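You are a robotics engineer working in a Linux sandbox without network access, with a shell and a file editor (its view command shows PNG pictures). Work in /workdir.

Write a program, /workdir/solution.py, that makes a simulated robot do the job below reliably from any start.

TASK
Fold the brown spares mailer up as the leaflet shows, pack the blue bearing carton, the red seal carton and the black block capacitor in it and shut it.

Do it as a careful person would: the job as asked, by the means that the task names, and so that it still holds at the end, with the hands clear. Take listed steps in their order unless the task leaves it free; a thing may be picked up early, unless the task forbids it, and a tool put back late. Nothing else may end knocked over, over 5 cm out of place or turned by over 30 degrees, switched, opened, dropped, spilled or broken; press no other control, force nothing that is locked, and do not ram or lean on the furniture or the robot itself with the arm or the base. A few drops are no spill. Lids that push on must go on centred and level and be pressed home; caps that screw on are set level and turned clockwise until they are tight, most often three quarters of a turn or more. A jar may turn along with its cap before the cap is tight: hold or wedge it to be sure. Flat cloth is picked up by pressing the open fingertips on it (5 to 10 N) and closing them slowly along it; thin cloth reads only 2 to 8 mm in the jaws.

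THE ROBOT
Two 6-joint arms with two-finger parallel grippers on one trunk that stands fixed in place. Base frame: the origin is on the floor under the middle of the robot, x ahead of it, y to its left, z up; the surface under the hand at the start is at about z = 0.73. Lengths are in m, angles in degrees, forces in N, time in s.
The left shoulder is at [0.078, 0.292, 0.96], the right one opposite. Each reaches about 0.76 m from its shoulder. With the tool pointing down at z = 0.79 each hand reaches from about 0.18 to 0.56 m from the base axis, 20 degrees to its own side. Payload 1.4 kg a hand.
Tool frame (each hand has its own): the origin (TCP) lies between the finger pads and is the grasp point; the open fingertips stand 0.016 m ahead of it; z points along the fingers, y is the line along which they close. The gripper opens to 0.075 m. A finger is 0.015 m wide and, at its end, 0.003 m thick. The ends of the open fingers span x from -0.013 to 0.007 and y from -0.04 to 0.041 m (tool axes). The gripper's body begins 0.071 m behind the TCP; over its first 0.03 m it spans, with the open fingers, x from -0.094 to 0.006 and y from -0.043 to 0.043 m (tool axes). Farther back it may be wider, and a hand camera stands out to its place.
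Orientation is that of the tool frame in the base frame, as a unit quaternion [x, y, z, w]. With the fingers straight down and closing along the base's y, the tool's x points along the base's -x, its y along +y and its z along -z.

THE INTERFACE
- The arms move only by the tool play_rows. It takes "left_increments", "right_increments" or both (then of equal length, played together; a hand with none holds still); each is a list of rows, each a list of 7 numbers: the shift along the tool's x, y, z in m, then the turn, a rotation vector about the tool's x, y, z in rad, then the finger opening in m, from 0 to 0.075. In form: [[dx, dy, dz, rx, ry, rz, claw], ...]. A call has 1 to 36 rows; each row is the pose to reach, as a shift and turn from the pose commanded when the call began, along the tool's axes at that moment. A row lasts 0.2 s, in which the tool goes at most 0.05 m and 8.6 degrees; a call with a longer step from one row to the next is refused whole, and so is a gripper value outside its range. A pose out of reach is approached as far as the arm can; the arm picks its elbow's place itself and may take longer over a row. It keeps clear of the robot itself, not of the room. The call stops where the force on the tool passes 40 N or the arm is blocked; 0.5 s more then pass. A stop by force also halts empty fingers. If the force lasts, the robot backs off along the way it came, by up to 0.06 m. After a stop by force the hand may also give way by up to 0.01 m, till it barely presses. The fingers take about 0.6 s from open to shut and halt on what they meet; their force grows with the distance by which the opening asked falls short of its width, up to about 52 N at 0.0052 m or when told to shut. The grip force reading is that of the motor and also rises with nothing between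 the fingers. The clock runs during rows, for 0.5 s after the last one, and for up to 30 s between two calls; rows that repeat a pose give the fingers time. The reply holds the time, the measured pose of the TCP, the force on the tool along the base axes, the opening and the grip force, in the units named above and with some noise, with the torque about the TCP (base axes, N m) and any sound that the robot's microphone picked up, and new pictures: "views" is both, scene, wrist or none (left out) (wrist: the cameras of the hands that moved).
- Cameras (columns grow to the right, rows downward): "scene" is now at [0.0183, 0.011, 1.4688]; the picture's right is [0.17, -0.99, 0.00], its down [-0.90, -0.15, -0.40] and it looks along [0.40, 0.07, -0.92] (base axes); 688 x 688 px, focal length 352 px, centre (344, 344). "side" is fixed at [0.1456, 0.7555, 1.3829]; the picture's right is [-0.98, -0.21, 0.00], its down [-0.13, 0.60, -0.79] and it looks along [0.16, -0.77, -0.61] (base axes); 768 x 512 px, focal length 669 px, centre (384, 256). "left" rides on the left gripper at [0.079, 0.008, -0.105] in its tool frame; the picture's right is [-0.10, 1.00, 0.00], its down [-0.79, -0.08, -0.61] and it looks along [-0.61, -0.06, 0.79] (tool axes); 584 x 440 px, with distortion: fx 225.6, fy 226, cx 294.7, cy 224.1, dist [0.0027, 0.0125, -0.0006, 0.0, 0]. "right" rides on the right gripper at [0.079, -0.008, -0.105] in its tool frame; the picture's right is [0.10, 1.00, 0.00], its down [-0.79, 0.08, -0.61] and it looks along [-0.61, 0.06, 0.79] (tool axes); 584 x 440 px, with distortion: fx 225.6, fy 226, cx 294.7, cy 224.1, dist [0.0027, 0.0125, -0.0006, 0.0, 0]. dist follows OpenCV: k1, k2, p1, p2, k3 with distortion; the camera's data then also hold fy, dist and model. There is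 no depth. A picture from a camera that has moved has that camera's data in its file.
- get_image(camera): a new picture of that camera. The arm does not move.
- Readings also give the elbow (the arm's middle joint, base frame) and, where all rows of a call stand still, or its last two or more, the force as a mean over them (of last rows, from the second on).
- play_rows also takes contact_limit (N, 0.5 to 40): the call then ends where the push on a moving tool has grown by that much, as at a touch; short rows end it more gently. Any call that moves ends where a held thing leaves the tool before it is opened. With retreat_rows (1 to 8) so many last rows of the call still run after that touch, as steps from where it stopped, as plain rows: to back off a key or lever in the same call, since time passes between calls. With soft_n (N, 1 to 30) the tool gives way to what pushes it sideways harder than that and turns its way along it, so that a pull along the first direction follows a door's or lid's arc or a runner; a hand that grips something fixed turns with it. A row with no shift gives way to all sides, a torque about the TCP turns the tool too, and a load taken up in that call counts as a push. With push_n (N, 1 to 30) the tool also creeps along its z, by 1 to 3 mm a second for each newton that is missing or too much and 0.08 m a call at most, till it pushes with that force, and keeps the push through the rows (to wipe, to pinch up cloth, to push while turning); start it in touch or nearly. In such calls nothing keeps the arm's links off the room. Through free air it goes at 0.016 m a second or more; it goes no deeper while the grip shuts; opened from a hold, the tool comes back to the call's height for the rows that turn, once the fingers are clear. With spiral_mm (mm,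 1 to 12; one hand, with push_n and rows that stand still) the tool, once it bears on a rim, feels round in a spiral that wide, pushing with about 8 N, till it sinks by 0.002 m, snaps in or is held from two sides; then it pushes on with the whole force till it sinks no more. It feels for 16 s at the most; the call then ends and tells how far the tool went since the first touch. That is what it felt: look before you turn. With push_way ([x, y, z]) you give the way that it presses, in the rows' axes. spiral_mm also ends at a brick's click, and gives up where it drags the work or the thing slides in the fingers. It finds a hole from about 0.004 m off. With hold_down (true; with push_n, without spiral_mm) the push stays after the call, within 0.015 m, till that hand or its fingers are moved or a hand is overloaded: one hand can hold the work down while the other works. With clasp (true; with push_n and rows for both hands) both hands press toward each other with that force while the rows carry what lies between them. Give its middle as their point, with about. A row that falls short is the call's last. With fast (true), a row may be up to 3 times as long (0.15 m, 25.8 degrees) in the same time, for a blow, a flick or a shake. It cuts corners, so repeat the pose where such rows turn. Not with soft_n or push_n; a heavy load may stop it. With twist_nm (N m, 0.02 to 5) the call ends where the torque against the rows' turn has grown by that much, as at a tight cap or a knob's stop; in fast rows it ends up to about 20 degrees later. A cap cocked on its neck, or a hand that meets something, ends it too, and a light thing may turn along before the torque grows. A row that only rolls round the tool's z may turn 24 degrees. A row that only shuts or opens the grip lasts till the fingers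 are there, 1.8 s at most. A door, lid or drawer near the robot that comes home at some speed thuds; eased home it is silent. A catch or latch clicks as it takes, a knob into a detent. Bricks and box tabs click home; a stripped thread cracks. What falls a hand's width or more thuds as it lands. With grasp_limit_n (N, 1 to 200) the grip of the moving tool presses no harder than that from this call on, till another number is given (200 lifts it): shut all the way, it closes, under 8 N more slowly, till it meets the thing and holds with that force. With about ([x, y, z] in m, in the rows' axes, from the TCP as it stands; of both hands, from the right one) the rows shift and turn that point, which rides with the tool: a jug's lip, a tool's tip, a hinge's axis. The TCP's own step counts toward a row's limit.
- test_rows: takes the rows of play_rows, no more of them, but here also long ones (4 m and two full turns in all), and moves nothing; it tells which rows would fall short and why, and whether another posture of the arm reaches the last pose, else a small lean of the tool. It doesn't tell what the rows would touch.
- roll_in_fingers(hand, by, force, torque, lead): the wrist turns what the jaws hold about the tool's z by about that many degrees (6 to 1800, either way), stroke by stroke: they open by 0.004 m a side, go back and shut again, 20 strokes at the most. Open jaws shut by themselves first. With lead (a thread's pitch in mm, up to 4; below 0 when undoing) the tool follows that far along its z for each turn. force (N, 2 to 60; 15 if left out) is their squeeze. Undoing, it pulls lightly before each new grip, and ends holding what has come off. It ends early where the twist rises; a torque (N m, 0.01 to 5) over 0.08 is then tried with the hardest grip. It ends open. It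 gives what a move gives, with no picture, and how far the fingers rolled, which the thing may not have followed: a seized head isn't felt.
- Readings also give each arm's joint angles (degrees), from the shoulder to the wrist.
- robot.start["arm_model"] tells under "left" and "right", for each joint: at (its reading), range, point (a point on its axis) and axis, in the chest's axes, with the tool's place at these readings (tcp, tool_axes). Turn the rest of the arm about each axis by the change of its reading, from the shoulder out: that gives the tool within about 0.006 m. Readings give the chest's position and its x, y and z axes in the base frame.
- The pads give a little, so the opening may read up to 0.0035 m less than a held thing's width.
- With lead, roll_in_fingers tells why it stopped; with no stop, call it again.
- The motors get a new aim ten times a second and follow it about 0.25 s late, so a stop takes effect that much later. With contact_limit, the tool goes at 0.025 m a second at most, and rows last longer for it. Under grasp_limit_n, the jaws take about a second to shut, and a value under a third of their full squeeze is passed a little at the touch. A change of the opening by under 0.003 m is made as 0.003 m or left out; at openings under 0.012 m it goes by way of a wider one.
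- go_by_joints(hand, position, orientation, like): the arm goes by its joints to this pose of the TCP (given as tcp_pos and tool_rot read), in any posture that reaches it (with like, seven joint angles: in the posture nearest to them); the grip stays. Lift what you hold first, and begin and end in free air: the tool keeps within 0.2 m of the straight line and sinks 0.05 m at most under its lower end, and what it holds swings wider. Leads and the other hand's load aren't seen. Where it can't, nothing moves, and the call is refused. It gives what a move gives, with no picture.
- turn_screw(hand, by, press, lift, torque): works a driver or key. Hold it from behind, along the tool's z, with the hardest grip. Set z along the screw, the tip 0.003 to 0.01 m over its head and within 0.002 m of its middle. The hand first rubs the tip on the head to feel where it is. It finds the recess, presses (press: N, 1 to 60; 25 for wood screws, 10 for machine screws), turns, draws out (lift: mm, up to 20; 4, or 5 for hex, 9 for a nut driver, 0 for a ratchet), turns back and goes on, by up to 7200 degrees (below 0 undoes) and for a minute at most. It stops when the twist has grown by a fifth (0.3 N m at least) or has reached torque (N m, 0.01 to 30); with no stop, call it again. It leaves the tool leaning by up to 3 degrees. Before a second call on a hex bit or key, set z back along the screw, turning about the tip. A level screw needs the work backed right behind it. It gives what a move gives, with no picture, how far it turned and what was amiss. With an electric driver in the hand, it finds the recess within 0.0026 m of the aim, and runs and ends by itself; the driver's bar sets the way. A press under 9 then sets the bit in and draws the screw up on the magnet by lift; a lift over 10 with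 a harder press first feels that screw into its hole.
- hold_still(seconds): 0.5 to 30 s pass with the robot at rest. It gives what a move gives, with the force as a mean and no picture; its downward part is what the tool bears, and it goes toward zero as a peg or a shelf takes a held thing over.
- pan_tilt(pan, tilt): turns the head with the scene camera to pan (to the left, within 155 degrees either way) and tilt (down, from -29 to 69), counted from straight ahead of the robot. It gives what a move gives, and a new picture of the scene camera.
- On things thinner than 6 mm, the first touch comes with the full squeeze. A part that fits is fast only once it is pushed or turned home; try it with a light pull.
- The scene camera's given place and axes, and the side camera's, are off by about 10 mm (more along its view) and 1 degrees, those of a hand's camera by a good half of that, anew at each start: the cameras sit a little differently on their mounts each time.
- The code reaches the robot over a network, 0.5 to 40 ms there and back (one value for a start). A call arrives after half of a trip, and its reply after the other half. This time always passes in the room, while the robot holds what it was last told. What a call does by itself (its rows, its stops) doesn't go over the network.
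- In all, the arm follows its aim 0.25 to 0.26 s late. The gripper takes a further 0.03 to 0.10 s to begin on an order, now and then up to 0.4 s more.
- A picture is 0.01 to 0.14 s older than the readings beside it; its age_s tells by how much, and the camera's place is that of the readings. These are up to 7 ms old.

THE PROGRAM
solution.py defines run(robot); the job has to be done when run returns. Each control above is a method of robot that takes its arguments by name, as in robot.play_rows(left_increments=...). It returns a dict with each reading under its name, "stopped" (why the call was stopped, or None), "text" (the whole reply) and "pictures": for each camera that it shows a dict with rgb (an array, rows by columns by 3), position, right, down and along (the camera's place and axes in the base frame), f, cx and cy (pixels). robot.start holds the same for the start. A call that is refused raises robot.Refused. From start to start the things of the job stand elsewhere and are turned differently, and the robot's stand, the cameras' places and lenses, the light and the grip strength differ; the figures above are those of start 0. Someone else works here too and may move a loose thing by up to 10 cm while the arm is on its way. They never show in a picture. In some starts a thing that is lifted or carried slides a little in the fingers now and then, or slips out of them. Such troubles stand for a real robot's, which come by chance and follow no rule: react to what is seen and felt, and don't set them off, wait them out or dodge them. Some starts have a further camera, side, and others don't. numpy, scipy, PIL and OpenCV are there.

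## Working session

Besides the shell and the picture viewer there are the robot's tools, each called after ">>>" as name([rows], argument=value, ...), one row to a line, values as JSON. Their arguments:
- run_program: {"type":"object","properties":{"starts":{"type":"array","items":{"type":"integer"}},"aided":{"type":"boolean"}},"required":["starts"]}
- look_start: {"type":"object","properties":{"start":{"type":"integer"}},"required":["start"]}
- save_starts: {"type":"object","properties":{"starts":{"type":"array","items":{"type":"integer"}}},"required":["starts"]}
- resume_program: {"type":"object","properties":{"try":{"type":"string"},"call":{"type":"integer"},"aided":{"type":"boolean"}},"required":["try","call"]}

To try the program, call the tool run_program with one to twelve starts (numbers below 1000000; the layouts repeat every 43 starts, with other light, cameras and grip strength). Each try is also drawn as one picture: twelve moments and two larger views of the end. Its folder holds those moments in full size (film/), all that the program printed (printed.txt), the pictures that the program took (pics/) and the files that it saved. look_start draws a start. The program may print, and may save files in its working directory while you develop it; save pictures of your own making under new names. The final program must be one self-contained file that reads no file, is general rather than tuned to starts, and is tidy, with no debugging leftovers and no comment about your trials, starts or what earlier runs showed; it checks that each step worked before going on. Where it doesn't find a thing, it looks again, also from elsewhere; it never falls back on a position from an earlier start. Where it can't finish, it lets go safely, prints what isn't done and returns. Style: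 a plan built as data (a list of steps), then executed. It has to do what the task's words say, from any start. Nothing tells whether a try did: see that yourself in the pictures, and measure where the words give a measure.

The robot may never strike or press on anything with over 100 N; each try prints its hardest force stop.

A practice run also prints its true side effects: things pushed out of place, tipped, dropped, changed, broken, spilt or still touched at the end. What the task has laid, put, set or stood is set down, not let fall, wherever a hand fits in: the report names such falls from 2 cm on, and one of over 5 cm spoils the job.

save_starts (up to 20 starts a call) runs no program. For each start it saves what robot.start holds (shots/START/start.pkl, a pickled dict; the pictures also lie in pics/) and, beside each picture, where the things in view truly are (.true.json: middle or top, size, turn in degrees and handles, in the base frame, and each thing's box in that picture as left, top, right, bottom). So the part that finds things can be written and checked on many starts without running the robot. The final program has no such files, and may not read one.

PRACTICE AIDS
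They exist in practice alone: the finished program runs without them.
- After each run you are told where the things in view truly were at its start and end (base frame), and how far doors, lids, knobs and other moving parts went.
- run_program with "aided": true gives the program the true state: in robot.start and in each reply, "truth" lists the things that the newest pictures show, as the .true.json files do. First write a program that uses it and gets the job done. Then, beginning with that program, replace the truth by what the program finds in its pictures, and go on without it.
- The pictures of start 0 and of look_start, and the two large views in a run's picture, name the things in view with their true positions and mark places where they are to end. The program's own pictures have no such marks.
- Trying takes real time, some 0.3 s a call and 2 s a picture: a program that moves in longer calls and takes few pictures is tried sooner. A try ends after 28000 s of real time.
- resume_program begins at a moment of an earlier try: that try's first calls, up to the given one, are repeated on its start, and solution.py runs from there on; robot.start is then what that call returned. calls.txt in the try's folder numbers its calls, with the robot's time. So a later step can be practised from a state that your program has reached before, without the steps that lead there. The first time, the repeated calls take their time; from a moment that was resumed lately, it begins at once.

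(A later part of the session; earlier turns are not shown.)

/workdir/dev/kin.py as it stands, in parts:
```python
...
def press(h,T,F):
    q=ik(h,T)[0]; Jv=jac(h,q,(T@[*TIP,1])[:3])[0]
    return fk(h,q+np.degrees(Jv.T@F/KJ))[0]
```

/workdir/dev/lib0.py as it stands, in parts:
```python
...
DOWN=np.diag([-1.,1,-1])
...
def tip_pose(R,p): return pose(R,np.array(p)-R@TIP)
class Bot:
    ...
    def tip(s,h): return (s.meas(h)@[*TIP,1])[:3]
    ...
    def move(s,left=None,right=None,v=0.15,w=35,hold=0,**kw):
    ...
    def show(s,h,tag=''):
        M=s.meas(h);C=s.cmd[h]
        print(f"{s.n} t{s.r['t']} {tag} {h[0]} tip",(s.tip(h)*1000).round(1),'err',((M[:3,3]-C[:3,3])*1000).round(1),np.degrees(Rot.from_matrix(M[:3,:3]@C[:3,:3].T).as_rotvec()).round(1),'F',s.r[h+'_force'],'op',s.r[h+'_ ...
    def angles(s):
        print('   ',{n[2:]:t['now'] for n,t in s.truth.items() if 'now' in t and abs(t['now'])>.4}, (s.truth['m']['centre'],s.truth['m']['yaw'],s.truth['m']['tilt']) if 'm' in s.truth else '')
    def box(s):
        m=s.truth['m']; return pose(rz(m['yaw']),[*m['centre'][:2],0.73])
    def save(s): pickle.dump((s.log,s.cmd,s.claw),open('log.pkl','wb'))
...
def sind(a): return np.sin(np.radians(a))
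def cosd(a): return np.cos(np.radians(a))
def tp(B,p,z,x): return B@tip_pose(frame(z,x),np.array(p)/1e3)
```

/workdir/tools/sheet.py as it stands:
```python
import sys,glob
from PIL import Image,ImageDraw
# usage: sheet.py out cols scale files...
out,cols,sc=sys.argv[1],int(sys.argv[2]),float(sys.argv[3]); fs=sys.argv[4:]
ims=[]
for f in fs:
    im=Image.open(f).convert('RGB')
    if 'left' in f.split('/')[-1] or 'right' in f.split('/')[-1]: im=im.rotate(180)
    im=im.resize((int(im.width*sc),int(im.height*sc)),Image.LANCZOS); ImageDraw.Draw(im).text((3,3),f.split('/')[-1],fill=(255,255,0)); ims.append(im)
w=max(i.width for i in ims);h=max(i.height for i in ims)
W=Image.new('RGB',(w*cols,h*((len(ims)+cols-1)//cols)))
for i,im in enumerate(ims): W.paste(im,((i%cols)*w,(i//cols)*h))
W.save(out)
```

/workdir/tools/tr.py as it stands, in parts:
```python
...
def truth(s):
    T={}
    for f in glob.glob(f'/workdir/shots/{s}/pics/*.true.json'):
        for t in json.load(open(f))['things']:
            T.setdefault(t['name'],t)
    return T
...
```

>>> run_program(starts=[29], aided=true)

```text
start 29: the program ran to its end; ended at 110 s after 34 calls; force stops 0; side effects: pk mailer left side is still touched; picture: runs/010_start29/film.png
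truly, at the start (base frame, m): brown spares mailer middle [0.42, -0.002, 0.731], turned -89.0 degrees; blue bearing carton middle [0.528, 0.243, 0.738], turned 72.0 degrees; brown spares mailer inside top [0.424, -0.002, 0.733], turned -89.0 degrees; red seal carton middle [0.53, 0.33, 0.74], turned -118.0 degrees; black block capacitor middle [0.648, -0.285, 0.739], turned 131.0 degrees; brown spares mailer right front ear middle [0.341, -0.116, 0.731], turned to -0.0 degrees (shut 90.0, open 0.0); brown spares mailer right wall top middle [0.424, -0.161, 0.731], turned to -0.0 degrees (shut 90.0, open 0.0); brown spares mailer right outer wall middle [0.423, -0.127, 0.731], turned to -0.0 degrees (shut 90.0, open 0.0); brown spares mailer right inner wall middle [0.425, -0.195, 0.731], turned to -0.0 degrees (shut 90.0, open 0.0); brown spares mailer right back ear middle [0.504, -0.112, 0.731], turned to 0.0 degrees (shut 90.0, open 0.0); brown spares mailer front wall middle [0.337, -0.004, 0.731], turned to 0.0 degrees (shut 90.0, open 0.0); brown spares mailer back wall middle [0.503, 0.001, 0.731], turned to -0.0 degrees (shut 90.0, open 0.0); brown spares mailer right lid wing middle [0.587, -0.102, 0.731], turned to 0.0 degrees (shut 90.0, open 0.0); large former block middle [0.42, 0.49, 0.736], turned -8.0 degrees; brown spares mailer left front ear middle [0.335, 0.109, 0.731], turned to -0.0 degrees (shut 90.0, open 0.0); brown spares mailer lid middle [0.584, 0.003, 0.731], turned to -0.0 degrees (shut 90.0, open 0.0)
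truly, at the end (base frame, m): brown spares mailer middle [0.421, -0.002, 0.732], turned -88.0 degrees; blue bearing carton middle [0.528, 0.243, 0.738], turned 72.0 degrees; brown spares mailer inside top [0.425, -0.002, 0.733], turned -88.0 degrees; red seal carton middle [0.53, 0.33, 0.74], turned -118.0 degrees; black block capacitor middle [0.648, -0.285, 0.739], turned 131.0 degrees; brown spares mailer left outer wall middle [0.417, 0.123, 0.731], turned to 0.0 degrees (shut 90.0, open 0.0); brown spares mailer left wall top middle [0.416, 0.158, 0.731], turned to 0.0 degrees (shut 90.0, open 0.0); brown spares mailer left front ear middle [0.336, 0.108, 0.733], turned to 1.3 degrees (shut 90.0, open 0.0); brown spares mailer left back ear middle [0.499, 0.113, 0.732], turned to 1.4 degrees (shut 90.0, open 0.0); brown spares mailer left inner wall middle [0.415, 0.192, 0.732], turned to -0.0 degrees (shut 90.0, open 0.0); brown spares mailer right front ear middle [0.343, -0.117, 0.732], turned to -0.0 degrees (shut 90.0, open 0.0); brown spares mailer front wall middle [0.338, -0.005, 0.732], turned to 1.2 degrees (shut 90.0, open 0.0); brown spares mailer back wall middle [0.504, 0.0, 0.732], turned to -0.0 degrees (shut 90.0, open 0.0); brown spares mailer right outer wall middle [0.424, -0.127, 0.732], turned to 0.3 degrees (shut 90.0, open 0.0); brown spares mailer left lid wing middle [0.582, 0.108, 0.732], turned to 1.2 degrees (shut 90.0, open 0.0); brown spares mailer right wall top middle [0.426, -0.162, 0.732], turned to -0.1 degrees (shut 90.0, open 0.0)
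truly, parts that move: brown spares mailer right front ear turns from 90 (shut) to 0 (open) degrees: -0 at the start, -0 to -0 on the way, -0 at the end; brown spares mailer right wall top turns from 90 (shut) to 0 (open) degrees: -0 at the start, -0.1 to -0 on the way, -0.1 at the end; brown spares mailer right outer wall turns from 90 (shut) to 0 (open) degrees: -0 at the start, -0 to 0.3 on the way, 0.3 at the end; brown spares mailer right inner wall turns from 90 (shut) to 0 (open) degrees: -0 at the start, -0.1 to -0 on the way, -0.1 at the end; brown spares mailer right back ear turns from 90 (shut) to 0 (open) degrees: 0 at the start, 0 to 0 on the way, -0 at the end; brown spares mailer front wall turns from 90 (shut) to 0 (open) degrees: 0 at the start, 0 to 1.3 on the way, 1.2 at the end; brown spares mailer back wall turns from 90 (shut) to 0 (open) degrees: -0 at the start, -0 to -0 on the way, -0 at the end; brown spares mailer right lid wing turns from 90 (shut) to 0 (open) degrees: 0 at the start, 0 to 0 on the way, 0 at the end
88.0, 0)
13 t23.3 50 r tip [330.4 -62.2 778.2] err [-0.7 -0.8 -0.3] [-0.3 -0.5 -0.3] F [-0.7, -0.6, -0.7] op 0.0
    {'left front ear': 1.4, 'front wall': 1.3, 'left back ear': 1.4, 'left lid wing': 1.3} ([0.42, -0.002, 0.732], -88.0, 0)
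14 t24.7 60 r tip [338.2 -61.7 785.2] err [-0.2 -0.2  0.9] [-0.1 -0.4  0. ] F [-1.1, 0.2, -0.4] op 0.0
    {'left front ear': 1.3, 'left back ear': 1.4, 'front wall': 1.3, 'left lid wing': 1.2} ([0.42, -0.002, 0.732], -88.0, 0)
    {'left front ear': 1.3, 'left back ear': 1.4, 'front wall': 1.3, 'left lid wing': 1.2} ([0.42, -0.002, 0.732], -88.0, 0)
    {'left front ear': 1.3, 'left back ear': 1.4, 'front wall': 1.3, 'left lid wing': 1.2} ([0.42, -0.002, 0.732], -88.0, 0)
19 t41.6 90 r tip [365.2 -63.1 777. ] err [ 0.1 -0.1  0.4] [-0.3 -0.3 -0.3] F [-1.3, 0.3, 1.0] op 0.0
    {'left front ear': 1.3, 'left back ear': 1.4, 'front wall': 1.3} ([0.42, -0.002, 0.732], -88.0, 0)
    {'left front ear': 1.3, 'left back ear': 1.4, 'front wall': 1.3, 'left lid wing': 1.2} ([0.42, -0.002, 0.732], -88.0, 0)
22 t49.7 110 r tip [380.4 -63.  775.6] err [-0.2 -0.3  1.1] [-0.3 -0.1 -0.3] F [-1.3, 0.5, -0.3] op 0.0
    {'left front ear': 1.3, 'left back ear': 1.4, 'front wall': 1.3} ([0.42, -0.002, 0.732], -88.0, 0)
    {'left front ear': 1.3, 'left back ear': 1.4, 'front wall': 1.2, 'left lid wing': 1.2} ([0.42, -0.002, 0.732], -88.0, 0)
25 t59.4 130 r tip [394.9 -62.3 768.4] err [-0.1  0.3  1.1] [-0.4 -0.2 -0.3] F [-0.5, -0.9, 0.0] op 0.0
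    {'left front ear': 1.3, 'left back ear': 1.4, 'front wall': 1.2} ([0.42, -0.002, 0.732], -88.0, 0)
    {'left front ear': 1.3, 'left back ear': 1.4, 'front wall': 1.2, 'left lid wing': 1.2} ([0.42, -0.002, 0.732], -88.0, 0)
28 t70.7 150 r tip [406.2 -62.3 757.1] err [0.  0.1 1.4] [-0.4 -0.1 -0.3] F [-1.0, -1.2, 0.1] op 0.0
    {'left front ear': 1.3, 'left back ear': 1.4, 'front wall': 1.2} ([0.42, -0.002, 0.732], -88.0, 0)
    {'left front ear': 1.3, 'left back ear': 1.4, 'front wall': 1.2, 'left lid wing': 1.2} ([0.42, -0.002, 0.732], -88.0, 0)
31 t83.6 170 r tip [412.9 -62.4 741.5] err [-0.1 -0.1  0.3] [-0.4 -0.1 -0.3] F [-0.6, -0.6, -0.2] op 0.0
    {'left front ear': 1.3, 'left back ear': 1.4, 'front wall': 1.2} ([0.421, -0.002, 0.732], -88.0, 0)
    {'left front ear': 1.3, 'left back ear': 1.4, 'front wall': 1.2, 'left lid wing': 1.2} ([0.421, -0.002, 0.732], -88.0, 0)
    {'left front ear': 1.3, 'left back ear': 1.4, 'front wall': 1.2, 'left lid wing': 1.2} ([0.421, -0.002, 0.732], -88.0, 0)
```

```bash
cd /workdir; R=$(ls -d runs/*|tail -1); cut -c1-150 $R/printed.txt | sed 's/ op .*//' | head -12; python3 tools/sheet.py /tmp/a.png 4 .8 $(ls $R/pics/*right.png | tail -16)
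```

```text
3 t7.4  l tip [409.5  92.6 732.6] err [ 0.6 -1.6  6.7] [-0.7 -0.1  0.1] F [-1.8, 2.5, 15.0]
6 t13.3  r tip [295.1 -64.4 729.9] err [ 0.1 -0.3  2.9] [ 0.2  0.2 -0.3] F [-0.9, -0.2, 5.6]
8 t16.4  r tip [303.7 -63.9 730.8] err [-9.3 -2.7 -1.6] [-0.5  2.1 -0.2] F [-2.3, 1.3, 0.9]
9 t17.8 10 r tip [309.9 -61.6 741.8] err [-3.9 -0.5 -1.2] [-0.2  0.6 -0.1] F [-0.2, 0.1, -0.7]
    {'front wall': 1.3, 'left front ear': 1.4, 'left back ear': 1.4, 'left lid wing': 1.3} ([0.42, -0.002, 0.732], -88.0, 0)
10 t19.1 20 r tip [314.9 -60.9 751.6] err [-1.1  0.2 -1.7] [-0.1  0.2 -0.2] F [0.1, -0.7, -1.2]
    {'front wall': 1.3, 'left front ear': 1.4, 'left back ear': 1.4, 'left lid wing': 1.3} ([0.42, -0.002, 0.732], -88.0, 0)
11 t20.5 30 r tip [318.5 -61.  761.4] err [-1.2  0.1 -1.4] [-0.1 -0.1 -0.3] F [0.1, 0.0, -0.4]
    {'left front ear': 1.4, 'front wall': 1.3, 'left back ear': 1.4, 'left lid wing': 1.3} ([0.42, -0.002, 0.732], -88.0, 0)
12 t21.9 40 r tip [325.1 -61.  771.4] err [0.4 0.2 0.1] [-0.1 -0.1 -0.3] F [0.6, 1.4, -0.2]
    {'left front ear': 1.4, 'front wall': 1.3, 'left back ear': 1.4, 'left lid wing': 1.3} ([0.42, -0.002, 0.732], -88.0, 0)
13 t23.3 50 r tip [330.4 -62.2 778.2] err [-0.7 -0.8 -0.3] [-0.3 -0.5 -0.3] F [-0.7, -0.6, -0.7]
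```

View /tmp/a.png

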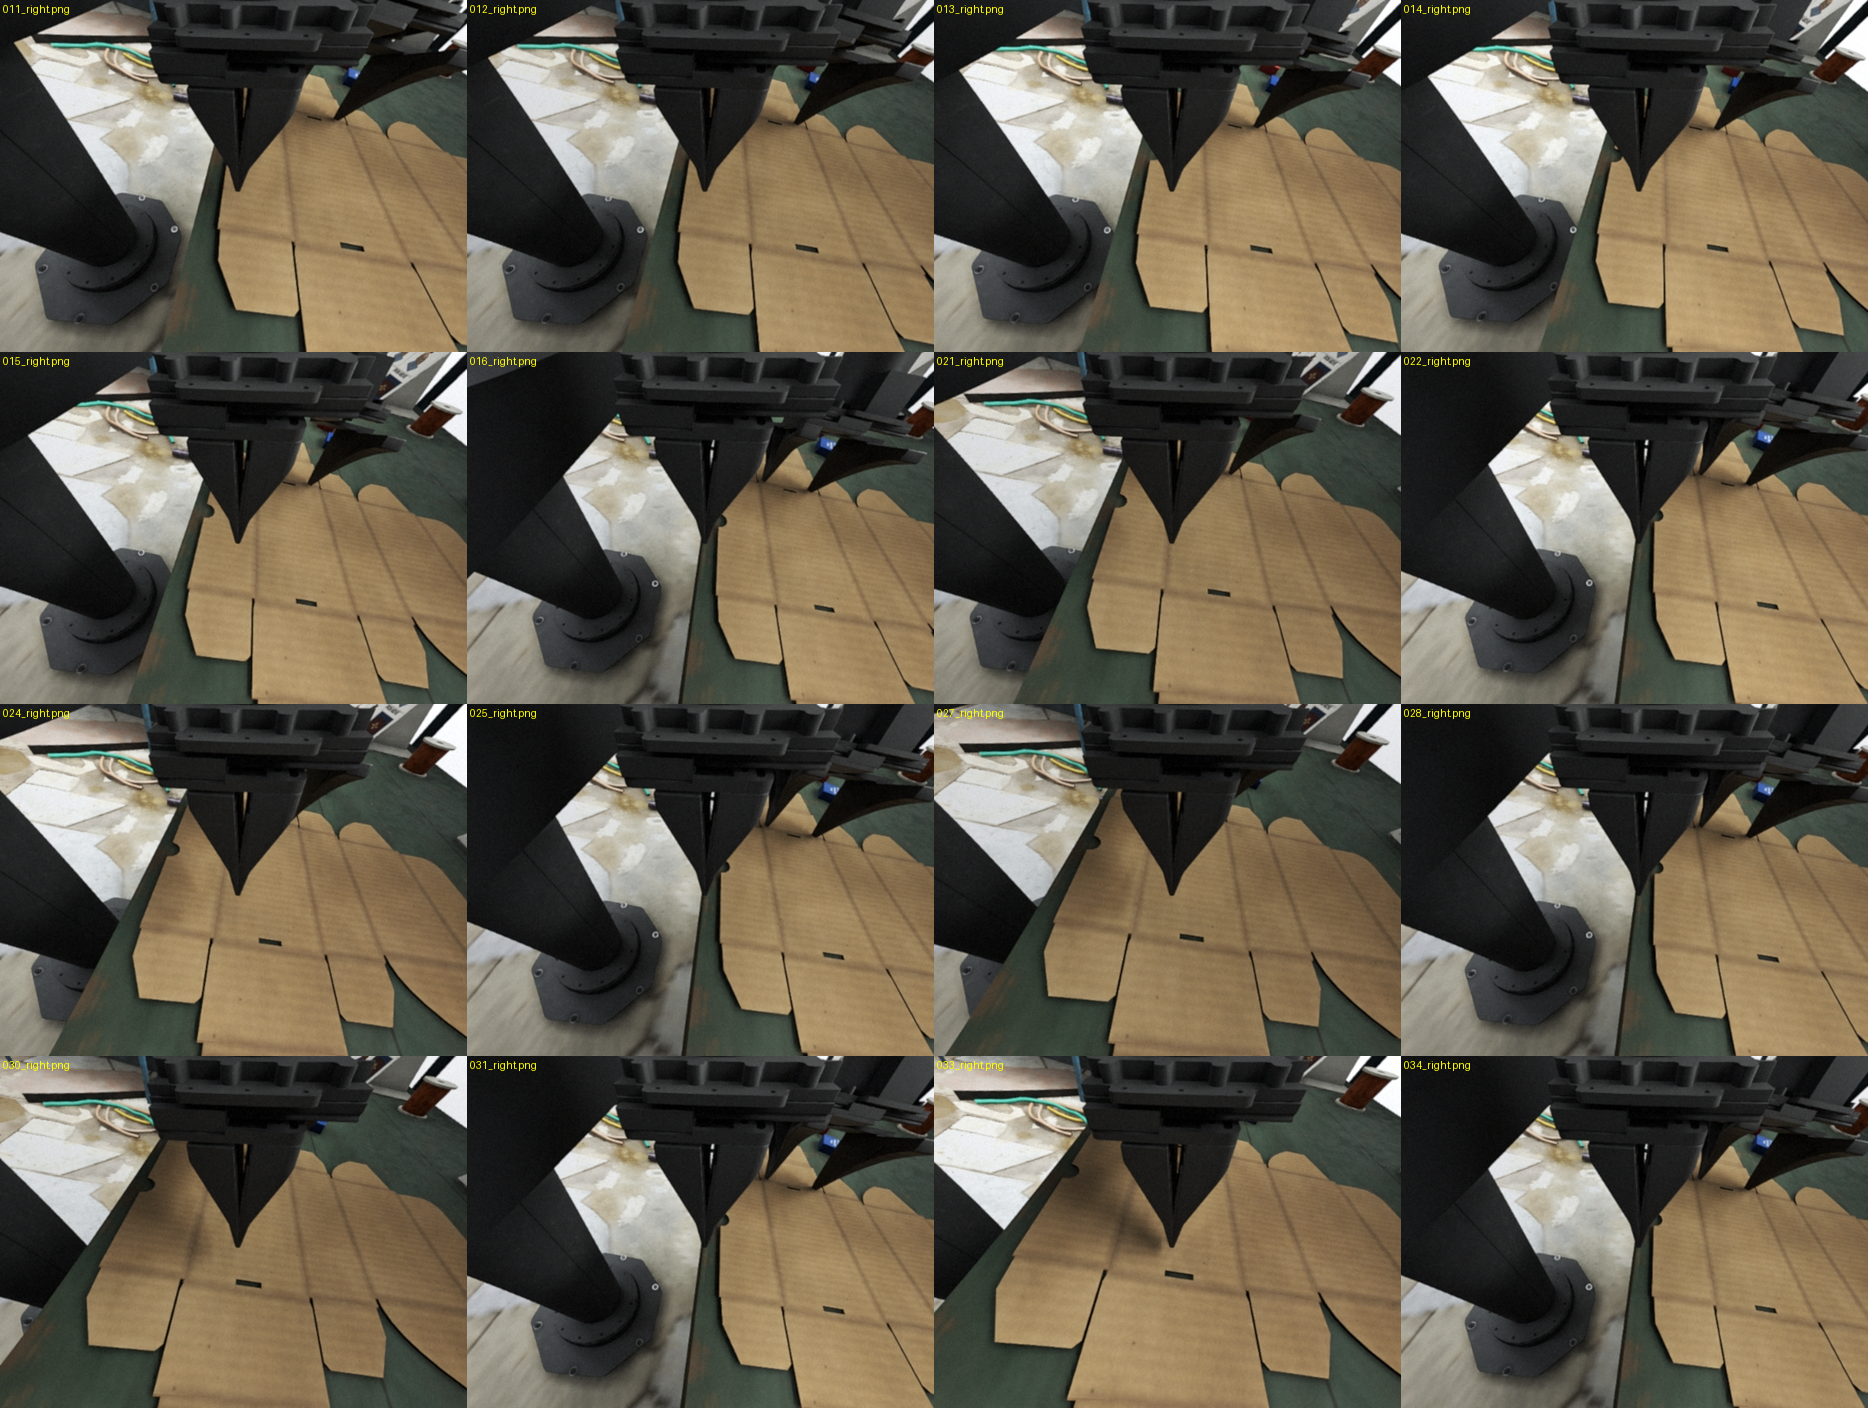

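```bash
cd /workdir; cat > dev/e3.py <<'E'
def run(robot):
    b=Bot(robot); B=b.box()
    b.move(left=(tip_pose(DOWN,[.3,.25,.9]),0.075),right=(tip_pose(DOWN,[.3,-.25,.9]),0.0),views='scene')
    z=(sind(25),0,-cosd(25)); x=(-1,0,0)
    b.move(left=tp(B,(-72,0,40),z,x))
    b.move(left=press('left',tp(B,(-72,0,5),z,x),np.array([0,0,-16])),v=.05,views='both'); b.show('left')
    for t,F in ((0,3),(0,5),(-8,4),(10,5)):
        print('tilt',t,'F',F); B=b.box()
        z=(0,sind(t),-cosd(t)); x=(1,0,0)
        T=lambda y,zz:tp(B,(50,y,zz),z,x)
        b.move(right=T(-124,40)); b.move(right=T(-124,8))
        b.move(right=T(-124,-3),v=.02,hold=2); b.show('right')
        z0=(b.tip('right')[2]-.73)*1e3+0.2
        def arc(a,R,F,Fz=0): return press('right',T(-51.6-R*cosd(a)-3,z0+R*sind(a)),B[:3,:3]@[0,F*cosd(a),-F*sind(a)-Fz])
        b.move(right=[arc(0,63,0,1.5),arc(0,63,F,1.5)],v=.02,hold=1); b.show('right')
        for a in (0,2,5,10,20,30):
            b.move(right=arc(a,63,F),v=.03,views='scene',hold=1); b.show('right',a); print('   ',b.truth['m front wall']['now'])
        if b.truth['m front wall']['now']>15: break
        b.move(right=T(-140,40),views='scene')
    for a0 in (30,40,50):
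        b.move(right=[arc(a,63,F) for a in np.linspace(a0,a0+10,4)[1:]],v=.03,views='both',hold=1); b.show('right',a0+10); b.angles()
    b.move(right=T(-140,60),views='both'); b.angles()
    b.save()
E
cat dev/lib0.py dev/kin.py dev/e3.py > solution.py
```

```text
(no output)
```

>>> run_program(starts=[29], aided=true)

```text
start 29: the program ran to its end; ended at 65 s after 51 calls; force stops 0; side effects: pk mailer is still touched; picture: runs/011_start29/film.png
truly, at the start (base frame, m): brown spares mailer middle [0.42, -0.002, 0.731], turned -89.0 degrees; blue bearing carton middle [0.528, 0.243, 0.738], turned 72.0 degrees; brown spares mailer inside top [0.424, -0.002, 0.733], turned -89.0 degrees; red seal carton middle [0.53, 0.33, 0.74], turned -118.0 degrees; black block capacitor middle [0.648, -0.285, 0.739], turned 131.0 degrees; brown spares mailer right front ear middle [0.341, -0.116, 0.731], turned to -0.0 degrees (shut 90.0, open 0.0); brown spares mailer right wall top middle [0.424, -0.161, 0.731], turned to -0.0 degrees (shut 90.0, open 0.0); brown spares mailer right outer wall middle [0.423, -0.127, 0.731], turned to -0.0 degrees (shut 90.0, open 0.0); brown spares mailer right inner wall middle [0.425, -0.195, 0.731], turned to -0.0 degrees (shut 90.0, open 0.0); brown spares mailer right back ear middle [0.504, -0.112, 0.731], turned to 0.0 degrees (shut 90.0, open 0.0); brown spares mailer front wall middle [0.337, -0.004, 0.731], turned to 0.0 degrees (shut 90.0, open 0.0); brown spares mailer back wall middle [0.503, 0.001, 0.731], turned to -0.0 degrees (shut 90.0, open 0.0); brown spares mailer right lid wing middle [0.587, -0.102, 0.731], turned to 0.0 degrees (shut 90.0, open 0.0); large former block middle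 [0.42, 0.49, 0.736], turned -8.0 degrees; brown spares mailer left front ear middle [0.335, 0.109, 0.731], turned to -0.0 degrees (shut 90.0, open 0.0); brown spares mailer lid middle [0.584, 0.003, 0.731], turned to -0.0 degrees (shut 90.0, open 0.0)
truly, at the end (base frame, m): brown spares mailer middle [0.423, -0.004, 0.731], turned -87.0 degrees; blue bearing carton middle [0.528, 0.243, 0.738], turned 72.0 degrees; brown spares mailer inside top [0.427, -0.004, 0.733], turned -87.0 degrees; red seal carton middle [0.53, 0.33, 0.74], turned -118.0 degrees; black block capacitor middle [0.648, -0.285, 0.739], turned 131.0 degrees; brown spares mailer left outer wall middle [0.417, 0.12, 0.732], turned to 0.7 degrees (shut 90.0, open 0.0); brown spares mailer left wall top middle [0.415, 0.155, 0.732], turned to 0.0 degrees (shut 90.0, open 0.0); brown spares mailer left front ear middle [0.336, 0.104, 0.732], turned to 1.2 degrees (shut 90.0, open 0.0); brown spares mailer left back ear middle [0.499, 0.112, 0.732], turned to 1.3 degrees (shut 90.0, open 0.0); brown spares mailer front wall middle [0.341, -0.009, 0.731], turned to 0.0 degrees (shut 90.0, open 0.0); brown spares mailer left inner wall middle [0.413, 0.189, 0.733], turned to 0.0 degrees (shut 90.0, open 0.0); brown spares mailer right front ear middle [0.348, -0.121, 0.732], turned to 0.0 degrees (shut 90.0, open 0.0); brown spares mailer back wall middle [0.506, 0.0, 0.731], turned to -0.0 degrees (shut 90.0, open 0.0); brown spares mailer right outer wall middle [0.43, -0.129, 0.732], turned to 0.0 degrees (shut 90.0, open 0.0); brown spares mailer left lid wing middle [0.582, 0.109, 0.732], turned to 1.4 degrees (shut 90.0, open 0.0); brown spares mailer right wall top middle [0.432, -0.164,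 0.732], turned to -0.0 degrees (shut 90.0, open 0.0)
truly, parts that move: brown spares mailer right front ear turns from 90 (shut) to 0 (open) degrees: -0 at the start, -0 to -0 on the way, 0 at the end; brown spares mailer right wall top turns from 90 (shut) to 0 (open) degrees: -0 at the start, -0 to -0 on the way, -0 at the end; brown spares mailer right outer wall turns from 90 (shut) to 0 (open) degrees: -0 at the start, -0 to -0 on the way, 0 at the end; brown spares mailer right inner wall turns from 90 (shut) to 0 (open) degrees: -0 at the start, -0 to -0 on the way, -0 at the end; brown spares mailer right back ear turns from 90 (shut) to 0 (open) degrees: 0 at the start, 0 to 0 on the way, 0 at the end; brown spares mailer front wall turns from 90 (shut) to 0 (open) degrees: 0 at the start, 0 to 6.2 on the way, 0 at the end; brown spares mailer back wall turns from 90 (shut) to 0 (open) degrees: -0 at the start, -0 to -0 on the way, -0 at the end; brown spares mailer right lid wing turns from 90 (shut) to 0 (open) degrees: 0 at the start, 0 to 0 on the way, 0 at the end
 [-2.6  2.9  0.1] F [-1.8, -0.7, 0.1] op 0.0
    0.2
  >> the right forearm leant on something, up to 8 N 
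33 t42.8 10 r tip [309.2 -63.9 738.3] err [-13.5  -9.8  -3.2] [-2.5  2.7 -0. ] F [-1.2, -1.2, -0.6] op 0.0
    0.2
  >> the right forearm leant on something, up to 6 N 
34 t43.9 20 r tip [312.6 -64.8 745.8] err [-12.5 -10.9  -5.9] [-2.5  2.5  0.1] F [-4.0, -1.6, -7.2] op 0.0
    0.2
  >> right hand out of reach, approached as far as the arm can row 1 (row 1: the arm would meet the other arm; short by 0.004 m and 0.0 degrees)
STOP None [('right hand out of reach, approached as far as the arm can', 'row 1 (row 1: the arm would meet the other arm; short by 0.004 m and 0.0 degrees)')]
35 t44.7 30 r tip [312.5 -65.  746.3] err [0. 0. 0.] [0. 0. 0.] F [-3.7, -1.2, -8.1] op 0.0
    0.2
tilt 10 F 5
39 t49.3  r tip [317.  -47.9 732.8] err [13.5 11.9  5.6] [ 2.5 -2.7 -0.1] F [-0.7, 0.2, 4.8] op 0.0
40 t51.5  r tip [338.1 -41.  739.8] err [12.5 12.4  3.3] [ 2.9 -2.3 -0.3] F [-0.8, 0.2, -0.1] op 0.0
41 t52.4 0 r tip [339.7 -40.4 740.9] err [13.  13.4  3.5] [ 2.6 -2.4 -0.3] F [-0.5, 0.7, -0.1] op 0.0
    0.0
42 t53.4 2 r tip [339.9 -41.  742.5] err [13.3 12.9  3. ] [ 2.5 -2.4 -0.3] F [-0.1, 1.0, -0.4] op 0.0
    0.0
43 t54.4 5 r tip [339.7 -41.8 745.1] err [13.1 12.1  2.5] [ 2.4 -2.4 -0.2] F [-0.3, 0.5, -0.8] op 0.0
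    0.0
44 t55.4 10 r tip [339.5 -41.5 749.7] err [12.7 12.3  2. ] [ 2.4 -2.5 -0.2] F [0.6, -0.1, -0.9] op 0.0
    0.0
45 t56.5 20 r tip [341.  -42.5 760.4] err [12.7 11.3  2.8] [ 2.4 -2.6 -0.4] F [-0.5, 0.5, -0.6] op 0.0
    0.0
46 t57.7 30 r tip [343.7 -42.5 769.7] err [12.4 11.3  2.9] [ 2.4 -3.1 -0.5] F [0.0, -0.9, 0.6] op 0.0
    0.0
48 t61.5 40 r tip [346.9 -44.3 778. ] err [11.5  9.6  3.2] [ 2.5 -2.7 -0.2] F [0.4, 0.4, -0.6] op 0.0
    {'left outer wall': 0.7, 'left front ear': 1.2, 'left back ear': 1.3, 'left lid wing': 1.4} ([0.423, -0.004, 0.731], -87.0, 0)
49 t62.8 50 r tip [352.2 -44.1 785. ] err [11.4 10.   3.3] [ 2.2 -3.  -0.2] F [-0.2, 0.5, 0.5] op 0.0
    {'left outer wall': 0.7, 'left front ear': 1.2, 'left back ear': 1.3, 'left lid wing': 1.4} ([0.423, -0.004, 0.731], -87.0, 0)
50 t64.2 60 r tip [358.3 -43.9 791.4] err [11.3 10.3  4.5] [ 2.5 -3.  -0.4] F [-0.1, 0.7, 0.2] op 0.0
    {'left outer wall': 0.7, 'left front ear': 1.2, 'left back ear': 1.3, 'left lid wing': 1.4} ([0.423, -0.004, 0.731], -87.0, 0)
    {'left outer wall': 0.7, 'left front ear': 1.2, 'left back ear': 1.3, 'left lid wing': 1.4} ([0.423, -0.004, 0.731], -87.0, 0)
```

```bash
cd /workdir; R=$(ls -d runs/*|tail -1); cut -c1-150 $R/printed.txt | sed 's/ op .*//' | head -46;  python3 tools/sheet.py /tmp/a.png 2 1.2 $(ls $R/pics/*scene.png | sed -n '5p;20p')
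```

```text
3 t7.3  l tip [409.2  81.4 732.3] err [ 1.6 -2.   8.1] [-0.5 -0.2 -0.1] F [-1.6, 2.5, 17.5]
tilt 0 F 3
6 t13.0  r tip [296.8 -53.8 729.7] err [-0.1  0.3  2.7] [0.2 0.1 0.2] F [0.8, 0.7, 5.6]
7 t14.7  r tip [303.2 -53.8 730.3] err [-10.1  -3.2   0.4] [-0.7  2.7 -0.6] F [-3.0, 0.1, 4.4]
8 t15.7 0 r tip [303.6 -54.  730.5] err [-10.   -2.9  -0.1] [-0.4  2.7 -0.6] F [-3.3, -0.4, 1.5]
    0.0
9 t16.6 2 r tip [303.8 -53.9 731.6] err [-9.8 -2.8 -1.2] [-0.4  2.7 -0.6] F [-1.6, 0.5, -1.2]
    0.6
10 t17.6 5 r tip [303.9 -53.9 734.5] err [-9.9 -2.8 -1.5] [-0.3  2.5 -0.6] F [-0.9, 0.0, -0.9]
    3.1
11 t18.6 10 r tip [312.5 -50.9 739.9] err [-2.3  0.  -1.4] [ 0.   0.7 -0.4] F [0.3, 0.9, -0.2]
    1.0
12 t19.8 20 r tip [315.1 -50.8 750.2] err [-2.   0.1 -1.4] [-0.2  0.7 -0. ] F [-1.0, -0.3, -0.1]
    1.0
13 t20.9 30 r tip [315.9 -52.8 759.9] err [-5.  -1.9 -1.3] [-0.6  0.8  0.3] F [-1.3, -0.1, -1.1]
    1.0
tilt 0 F 5
17 t25.2  r tip [297.3 -55.2 729.6] err [-0.5  1.2  2.6] [-0.2 -0.1 -0.1] F [-1.1, 0.2, 5.1]
18 t27.3  r tip [304.9 -56.  730. ] err [-16.4  -5.5  -0.6] [-1.2  4.1 -0.8] F [-3.7, -1.3, 2.3]
19 t28.3 0 r tip [306.  -56.6 730.5] err [-15.5  -5.6  -0.8] [-1.   4.2 -0.8] F [-3.5, -1.3, -0.4]
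    0.8
20 t29.2 2 r tip [306.1 -56.6 731.5] err [-15.4  -5.6  -1.9] [-1.1  4.1 -0.8] F [-3.1, 0.1, -1.7]
    1.3
21 t30.2 5 r tip [306.9 -56.5 734.4] err [-14.7  -5.6  -2.2] [-1.1  4.1 -0.8] F [-3.1, -1.0, -1.7]
    3.8
22 t31.2 10 r tip [307.5 -56.5 739.6] err [-14.7  -5.7  -2.2] [-1.2  3.8 -0.6] F [-3.5, -0.4, -1.1]
    6.2
23 t32.3 20 r tip [320.3 -52.1 751.3] err [-4.5 -1.7 -0.6] [-0.4  1.  -0.2] F [-0.8, -0.3, -0.1]
    0.3
24 t33.5 30 r tip [320.8 -54.2 759.3] err [-7.  -3.7 -2. ] [-0.8  1.8  0.7] F [-3.2, 0.6, -3.0]
    0.3
tilt -8 F 4
  >> the right forearm leant on something, up to 10 N 
28 t38.0  r tip [301.4 -58.8 731.4] err [ 0.6 -0.4  4.4] [-0.1 -0.1  0.1] F [-1.0, -0.4, 1.3]
  >> right hand out of reach, approached as far as the arm can row 1 (row 1: the arm would meet the other arm; short by 0.004 m and 0.0 degrees)
  >> the right forearm leant on something, up to 5 N 
STOP None [('right hand out of reach, approached as far as the arm can', 'row 1 (row 1: the arm would meet the other arm; short by 0.004 m and 0.0 deg
29 t38.7  r tip [301.3 -58.9 731.3] err [0. 0. 0.] [0. 0. 0.] F [-0.2, -0.1, 1.5]
  >> right hand out of reach, approached as far as the arm can row 1 (row 1: the arm would meet the other arm; short by 0.005 m and 1.0 degrees)
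  >> the right forearm leant on something, up to 5 N 
STOP None [('right hand out of reach, approached as far as the arm can', 'row 1 (row 1: the arm would meet the other arm; short by 0.005 m and 1.0 deg
30 t39.4 0 r tip [301.3 -58.9 731.3] err [0. 0. 0.] [0. 0. 0.] F [-1.0, -0.6, 1.7]
    0.2
  >> right hand out of reach, approached as far as the arm can row 1 (row 1: the arm would meet the other arm; short by 0.005 m and 1.0 degrees)
  >> the right forearm leant on something, up to 5 N 
STOP None [('right hand out of reach, approached as far as the arm can', 'row 1 (row 1: the arm would meet the other arm; short by 0.005 m and 1.0 deg
```

View /tmp/a.png

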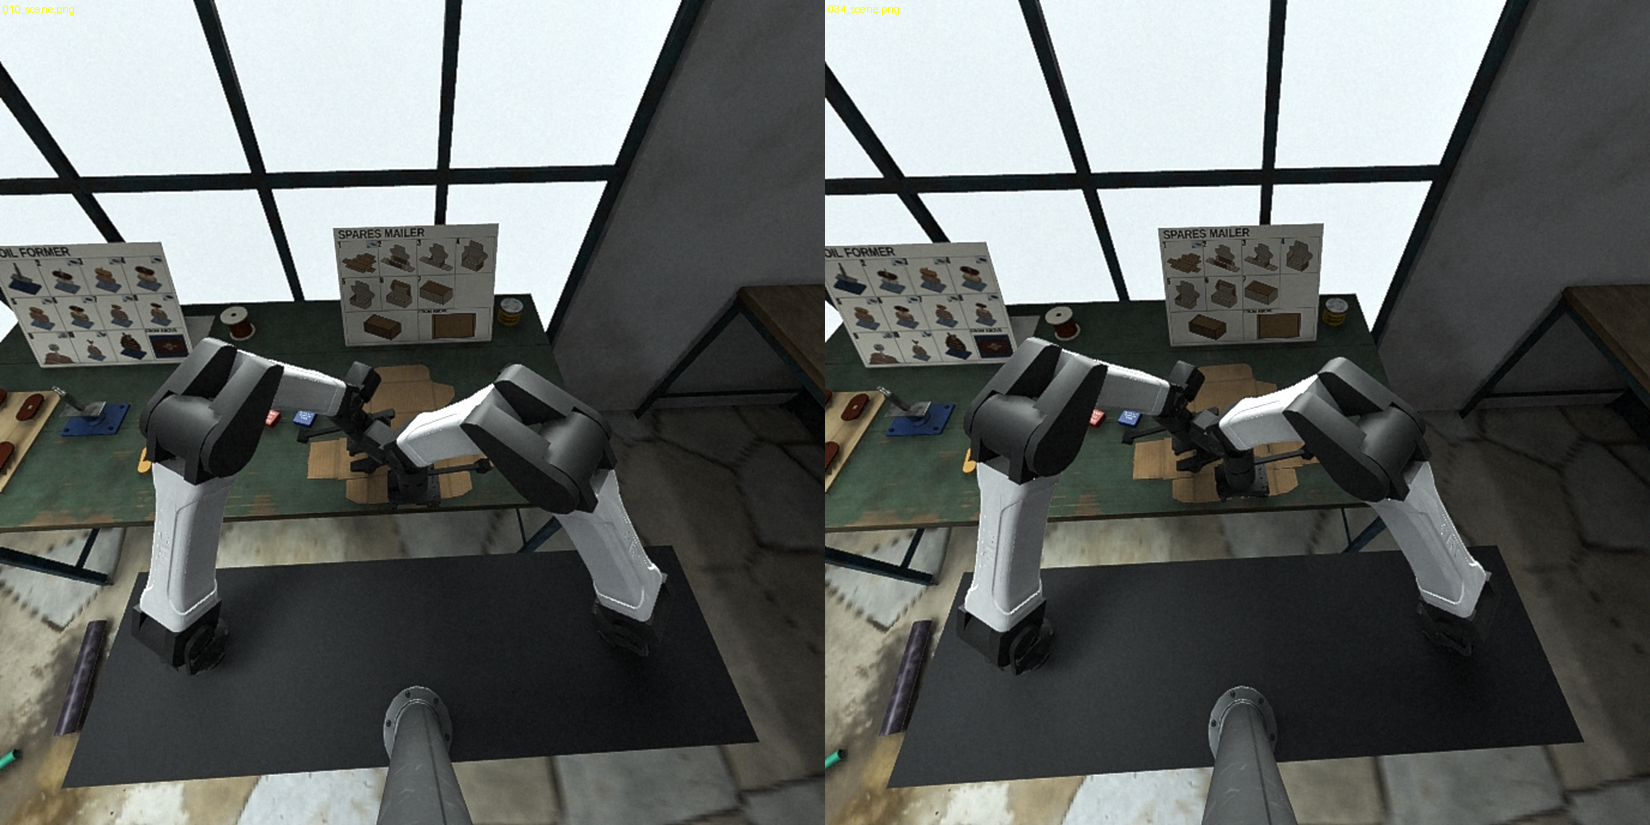

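```bash
cd /workdir; cat > dev/e3.py <<'E'
def run(robot):
    b=Bot(robot); B=b.box()
    b.move(left=(tip_pose(DOWN,[.3,.25,.9]),0.075),right=(tip_pose(DOWN,[.3,-.25,.9]),0.0),views='scene')
    z=(sind(35),0,-cosd(35)); x=(-1,0,0)
    b.move(left=tp(B,(-25,0,40),z,x))
    b.move(left=press('left',tp(B,(-25,0,7),z,x),np.array([0,0,-18])),v=.05,views='both'); b.show('left')
    def fw():
        print('      wall',b.truth.get('m front wall',{}).get('now'),'tilt',b.truth.get('m',{}).get('tilt'))
    for t,F in ((15,4),(15,7)):
        print('tilt',t,'F',F); B=b.box()
        z=(-sind(t),0,-cosd(t)); x=(1,0,0)
        T=lambda y,zz:tp(B,(60,y,zz),z,x)
        b.move(right=T(-124,40)); b.move(right=T(-124,8))
        b.move(right=T(-124,-1),v=.02,hold=2); b.show('right')
        z0=(b.tip('right')[2]-.73)*1e3+0.2
        def arc(a,R,F,Fz=0): return press('right',T(-51.6-R*cosd(a)-3,z0+R*sind(a)),B[:3,:3]@[0,F*cosd(a),-F*sind(a)-Fz])
        b.move(right=[arc(0,63,0,1.5),arc(0,63,F,1.5)],v=.02,hold=1); b.show('right')
        for a in (0,3,6,10,15,20,30):
            b.move(right=arc(a,63,F),v=.03,views='both',hold=1); b.show('right',a); fw()
        if b.truth['m front wall']['now']>15: break
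        b.move(right=T(-140,40),views='scene')
    else:
        z_=(sind(35),0,-cosd(35))
        b.move(left=press('left',tp(B,(-25,-50,7),z_,(-1,0,0)),np.array([0,0,-5])),v=.05,views='both'); b.show('left');b.angles()
        b.save(); return
    for a0 in (30,40,50):
        b.move(right=[arc(a,63,F) for a in np.linspace(a0,a0+10,4)[1:]],v=.03,views='both',hold=1); b.show('right',a0+10); fw()
    b.move(right=T(-140,60),views='both'); b.angles()
    b.save()
E
cat dev/lib0.py dev/kin.py dev/e3.py > solution.py
```

```text
(no output)
```

>>> run_program(starts=[29], aided=true)

```text
start 29: the program ran to its end; ended at 39 s after 28 calls; force stops 0; side effects: pk mailer is still touched; pk mailer front is still touched; picture: runs/012_start29/film.png
truly, at the start (base frame, m): brown spares mailer middle [0.42, -0.002, 0.731], turned -89.0 degrees; blue bearing carton middle [0.528, 0.243, 0.738], turned 72.0 degrees; brown spares mailer inside top [0.424, -0.002, 0.733], turned -89.0 degrees; red seal carton middle [0.53, 0.33, 0.74], turned -118.0 degrees; black block capacitor middle [0.648, -0.285, 0.739], turned 131.0 degrees; brown spares mailer right front ear middle [0.341, -0.116, 0.731], turned to -0.0 degrees (shut 90.0, open 0.0); brown spares mailer right wall top middle [0.424, -0.161, 0.731], turned to -0.0 degrees (shut 90.0, open 0.0); brown spares mailer right outer wall middle [0.423, -0.127, 0.731], turned to -0.0 degrees (shut 90.0, open 0.0); brown spares mailer right inner wall middle [0.425, -0.195, 0.731], turned to -0.0 degrees (shut 90.0, open 0.0); brown spares mailer right back ear middle [0.504, -0.112, 0.731], turned to 0.0 degrees (shut 90.0, open 0.0); brown spares mailer front wall middle [0.337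, -0.004, 0.731], turned to 0.0 degrees (shut 90.0, open 0.0); brown spares mailer back wall middle [0.503, 0.001, 0.731], turned to -0.0 degrees (shut 90.0, open 0.0); brown spares mailer right lid wing middle [0.587, -0.102, 0.731], turned to 0.0 degrees (shut 90.0, open 0.0); large former block middle [0.42, 0.49, 0.736], turned -8.0 degrees; brown spares mailer left front ear middle [0.335, 0.109, 0.731], turned to -0.0 degrees (shut 90.0, open 0.0); brown spares mailer lid middle [0.584, 0.003, 0.731], turned to -0.0 degrees (shut 90.0, open 0.0)
truly, at the end (base frame, m): brown spares mailer middle [0.395, -0.014, 0.732], turned -84.0 degrees; blue bearing carton middle [0.528, 0.243, 0.738], turned 72.0 degrees; brown spares mailer inside top [0.399, -0.013, 0.733], turned -84.0 degrees; red seal carton middle [0.53, 0.33, 0.74], turned -118.0 degrees; black block capacitor middle [0.648, -0.285, 0.739], turned 131.0 degrees; brown spares mailer front wall middle [0.313, -0.023, 0.732], turned to 0.5 degrees (shut 90.0, open 0.0); brown spares mailer left outer wall middle [0.381, 0.111, 0.732], turned to 0.0 degrees (shut 90.0, open 0.0); brown spares mailer right front ear middle [0.326, -0.135, 0.732], turned to 0.0 degrees (shut 90.0, open 0.0); brown spares mailer left front ear middle [0.301, 0.089, 0.732], turned to 0.0 degrees (shut 90.0, open 0.0); brown spares mailer back wall middle [0.478, -0.004, 0.732], turned to -0.0 degrees (shut 90.0, open 0.0); brown spares mailer left wall top middle [0.377, 0.145, 0.732], turned to -0.0 degrees (shut 90.0, open 0.0); brown spares mailer left back ear middle [0.464, 0.107, 0.732], turned to 0.0 degrees (shut 90.0, open 0.0); brown spares mailer right outer wall middle [0.409, -0.138, 0.732], turned to 0.0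 degrees (shut 90.0, open 0.0); brown spares mailer left inner wall middle [0.373, 0.179, 0.732], turned to -0.0 degrees (shut 90.0, open 0.0); brown spares mailer right wall top middle [0.413, -0.173, 0.732], turned to -0.0 degrees (shut 90.0, open 0.0); brown spares mailer lid middle [0.558, 0.005, 0.732], turned to 0.0 degrees (shut 90.0, open 0.0)
truly, parts that move: brown spares mailer right front ear turns from 90 (shut) to 0 (open) degrees: -0 at the start, -0 to -0 on the way, 0 at the end; brown spares mailer right wall top turns from 90 (shut) to 0 (open) degrees: -0 at the start, -0 to -0 on the way, -0 at the end; brown spares mailer right outer wall turns from 90 (shut) to 0 (open) degrees: -0 at the start, -0 to -0 on the way, 0 at the end; brown spares mailer right inner wall turns from 90 (shut) to 0 (open) degrees: -0 at the start, -0 to -0 on the way, -0 at the end; brown spares mailer right back ear turns from 90 (shut) to 0 (open) degrees: 0 at the start, 0 to 0 on the way, 0 at the end; brown spares mailer front wall turns from 90 (shut) to 0 (open) degrees: 0 at the start, 0 to 5.3 on the way, 0.5 at the end; brown spares mailer back wall turns from 90 (shut) to 0 (open) degrees: -0 at the start, -0 to -0 on the way, -0 at the end; brown spares mailer right lid wing turns from 90 (shut) to 0 (open) degrees: 0 at the start, 0 to 0 on the way, 0 at the end
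3 t7.5  l tip [407.9  40.2 731.9] err [ 3.6 -5.9 12.8] [-1.8 -0.5 -0.2] F [-5.8, 5.7, 25.0] op 0.0749
tilt 15 F 4
6 t13.4  r tip [297.2 -65.2 731.9] err [ 0.1 -0.9  2.9] [-0.4 -0.1 -0.2] F [0.3, 0.0, 8.6] op 0.0
7 t15.4  r tip [305.1 -65.  732.7] err [-13.1  -4.3  -1. ] [-0.6  3.3 -0.5] F [-2.8, 0.0, 3.2] op 0.0
8 t16.3 0 r tip [305.2 -64.7 732.8] err [-13.7  -4.7  -1.5] [-0.7  3.3 -0.4] F [-2.9, -0.9, 1.1] op 0.0
      wall 0.0 tilt 0
9 t17.3 3 r tip [305.2 -64.6 734.6] err [-13.7  -4.5  -2.9] [-0.7  3.3 -0.4] F [-2.3, -0.7, -1.7] op 0.0
      wall 1.5 tilt 0
10 t18.3 6 r tip [305.5 -64.7 737.6] err [-13.5  -4.5  -3.1] [-0.7  3.2 -0.4] F [-2.4, -1.8, -1.2] op 0.0
      wall 4.1 tilt 0
11 t19.3 10 r tip [316.3 -61.1 743.8] err [-3.6 -0.9 -1.2] [-0.   0.8 -0.2] F [-1.2, 0.3, -0.9] op 0.0
      wall 0.6 tilt 0
12 t20.3 15 r tip [318.1 -59.6 748.8] err [-2.6  0.7 -1.4] [ 0.3  0.3 -0.1] F [0.0, -0.3, -0.7] op 0.0
      wall 0.6 tilt 0
13 t21.2 20 r tip [317.9 -61.9 753.4] err [-3.8 -1.1 -1.8] [-0.4  0.9  0.2] F [-1.4, -0.4, -1.1] op 0.0
      wall 0.6 tilt 0
14 t22.4 30 r tip [322.7 -61.3 764. ] err [-2.4  0.  -0.7] [0.1 0.1 0. ] F [-0.3, 0.8, -0.2] op 0.0
      wall 0.6 tilt 0
tilt 15 F 7
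18 t26.7  r tip [297.8 -66.5 731.7] err [-0.4 -0.2  2.7] [-0.3 -0.2 -0.1] F [-1.9, -1.0, 7.7] op 0.0
19 t29.4  r tip [309.7 -68.3 732.8] err [-21.4  -8.9  -3.1] [-1.5  5.3 -0.7] F [-4.4, -1.8, 0.8] op 0.0
20 t30.4 0 r tip [310.6 -68.7 733.3] err [-21.2 -10.   -3.2] [-1.8  5.5 -0.8] F [-4.8, -1.5, 0.0] op 0.0
      wall 0.6 tilt 0
21 t31.4 3 r tip [310.6 -68.5 735.5] err [-21.   -9.6  -4.1] [-1.6  5.3 -0.9] F [-3.8, -2.0, -1.3] op 0.0
      wall 2.5 tilt 0
22 t32.4 6 r tip [310.9 -68.3 738.6] err [-20.8  -9.2  -4.1] [-1.6  5.1 -0.7] F [-3.8, -0.4, -0.7] op 0.0
      wall 5.3 tilt 0
23 t33.3 10 r tip [325.3 -62.8 746. ] err [-7.3 -3.7 -0.9] [-0.4  1.7  0.1] F [-1.4, 0.5, -1.3] op 0.0
      wall 0.6 tilt 0
24 t34.3 15 r tip [326.8 -62.5 750.4] err [-6.4 -3.  -1.5] [-0.3  1.1  0.3] F [-2.0, -1.5, -1.2] op 0.0
      wall 0.6 tilt 0
25 t35.3 20 r tip [326.1 -64.  754.8] err [-7.6 -3.9 -1.9] [-0.9  1.5  0.5] F [-2.1, 1.6, 0.3] op 0.0
      wall 0.6 tilt 0
26 t36.5 30 r tip [334.1 -61.9 765.3] err [-2.  -1.  -0.5] [-0.2  0.5  0.5] F [-0.2, 0.2, 0.2] op 0.0
      wall 0.6 tilt 0
28 t39.0  l tip [375.5  21.7 736.8] err [10.1 -5.9  4.5] [-1.7 -2.1 -0.1] F [1.7, 0.3, 3.1] op 0.0749
    {'front wall': 0.5} ([0.395, -0.014, 0.732], -84.0, 0)
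```

```bash
cd /workdir; R=$(ls -d runs/*|tail -1); cut -c1-150 $R/printed.txt | sed 's/ op .*//' | head -20
```

```text
3 t7.5  l tip [407.9  40.2 731.9] err [ 3.6 -5.9 12.8] [-1.8 -0.5 -0.2] F [-5.8, 5.7, 25.0]
tilt 15 F 4
6 t13.4  r tip [297.2 -65.2 731.9] err [ 0.1 -0.9  2.9] [-0.4 -0.1 -0.2] F [0.3, 0.0, 8.6]
7 t15.4  r tip [305.1 -65.  732.7] err [-13.1  -4.3  -1. ] [-0.6  3.3 -0.5] F [-2.8, 0.0, 3.2]
8 t16.3 0 r tip [305.2 -64.7 732.8] err [-13.7  -4.7  -1.5] [-0.7  3.3 -0.4] F [-2.9, -0.9, 1.1]
      wall 0.0 tilt 0
9 t17.3 3 r tip [305.2 -64.6 734.6] err [-13.7  -4.5  -2.9] [-0.7  3.3 -0.4] F [-2.3, -0.7, -1.7]
      wall 1.5 tilt 0
10 t18.3 6 r tip [305.5 -64.7 737.6] err [-13.5  -4.5  -3.1] [-0.7  3.2 -0.4] F [-2.4, -1.8, -1.2]
      wall 4.1 tilt 0
11 t19.3 10 r tip [316.3 -61.1 743.8] err [-3.6 -0.9 -1.2] [-0.   0.8 -0.2] F [-1.2, 0.3, -0.9]
      wall 0.6 tilt 0
12 t20.3 15 r tip [318.1 -59.6 748.8] err [-2.6  0.7 -1.4] [ 0.3  0.3 -0.1] F [0.0, -0.3, -0.7]
      wall 0.6 tilt 0
13 t21.2 20 r tip [317.9 -61.9 753.4] err [-3.8 -1.1 -1.8] [-0.4  0.9  0.2] F [-1.4, -0.4, -1.1]
      wall 0.6 tilt 0
14 t22.4 30 r tip [322.7 -61.3 764. ] err [-2.4  0.  -0.7] [0.1 0.1 0. ] F [-0.3, 0.8, -0.2]
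      wall 0.6 tilt 0
tilt 15 F 7
18 t26.7  r tip [297.8 -66.5 731.7] err [-0.4 -0.2  2.7] [-0.3 -0.2 -0.1] F [-1.9, -1.0, 7.7]
```

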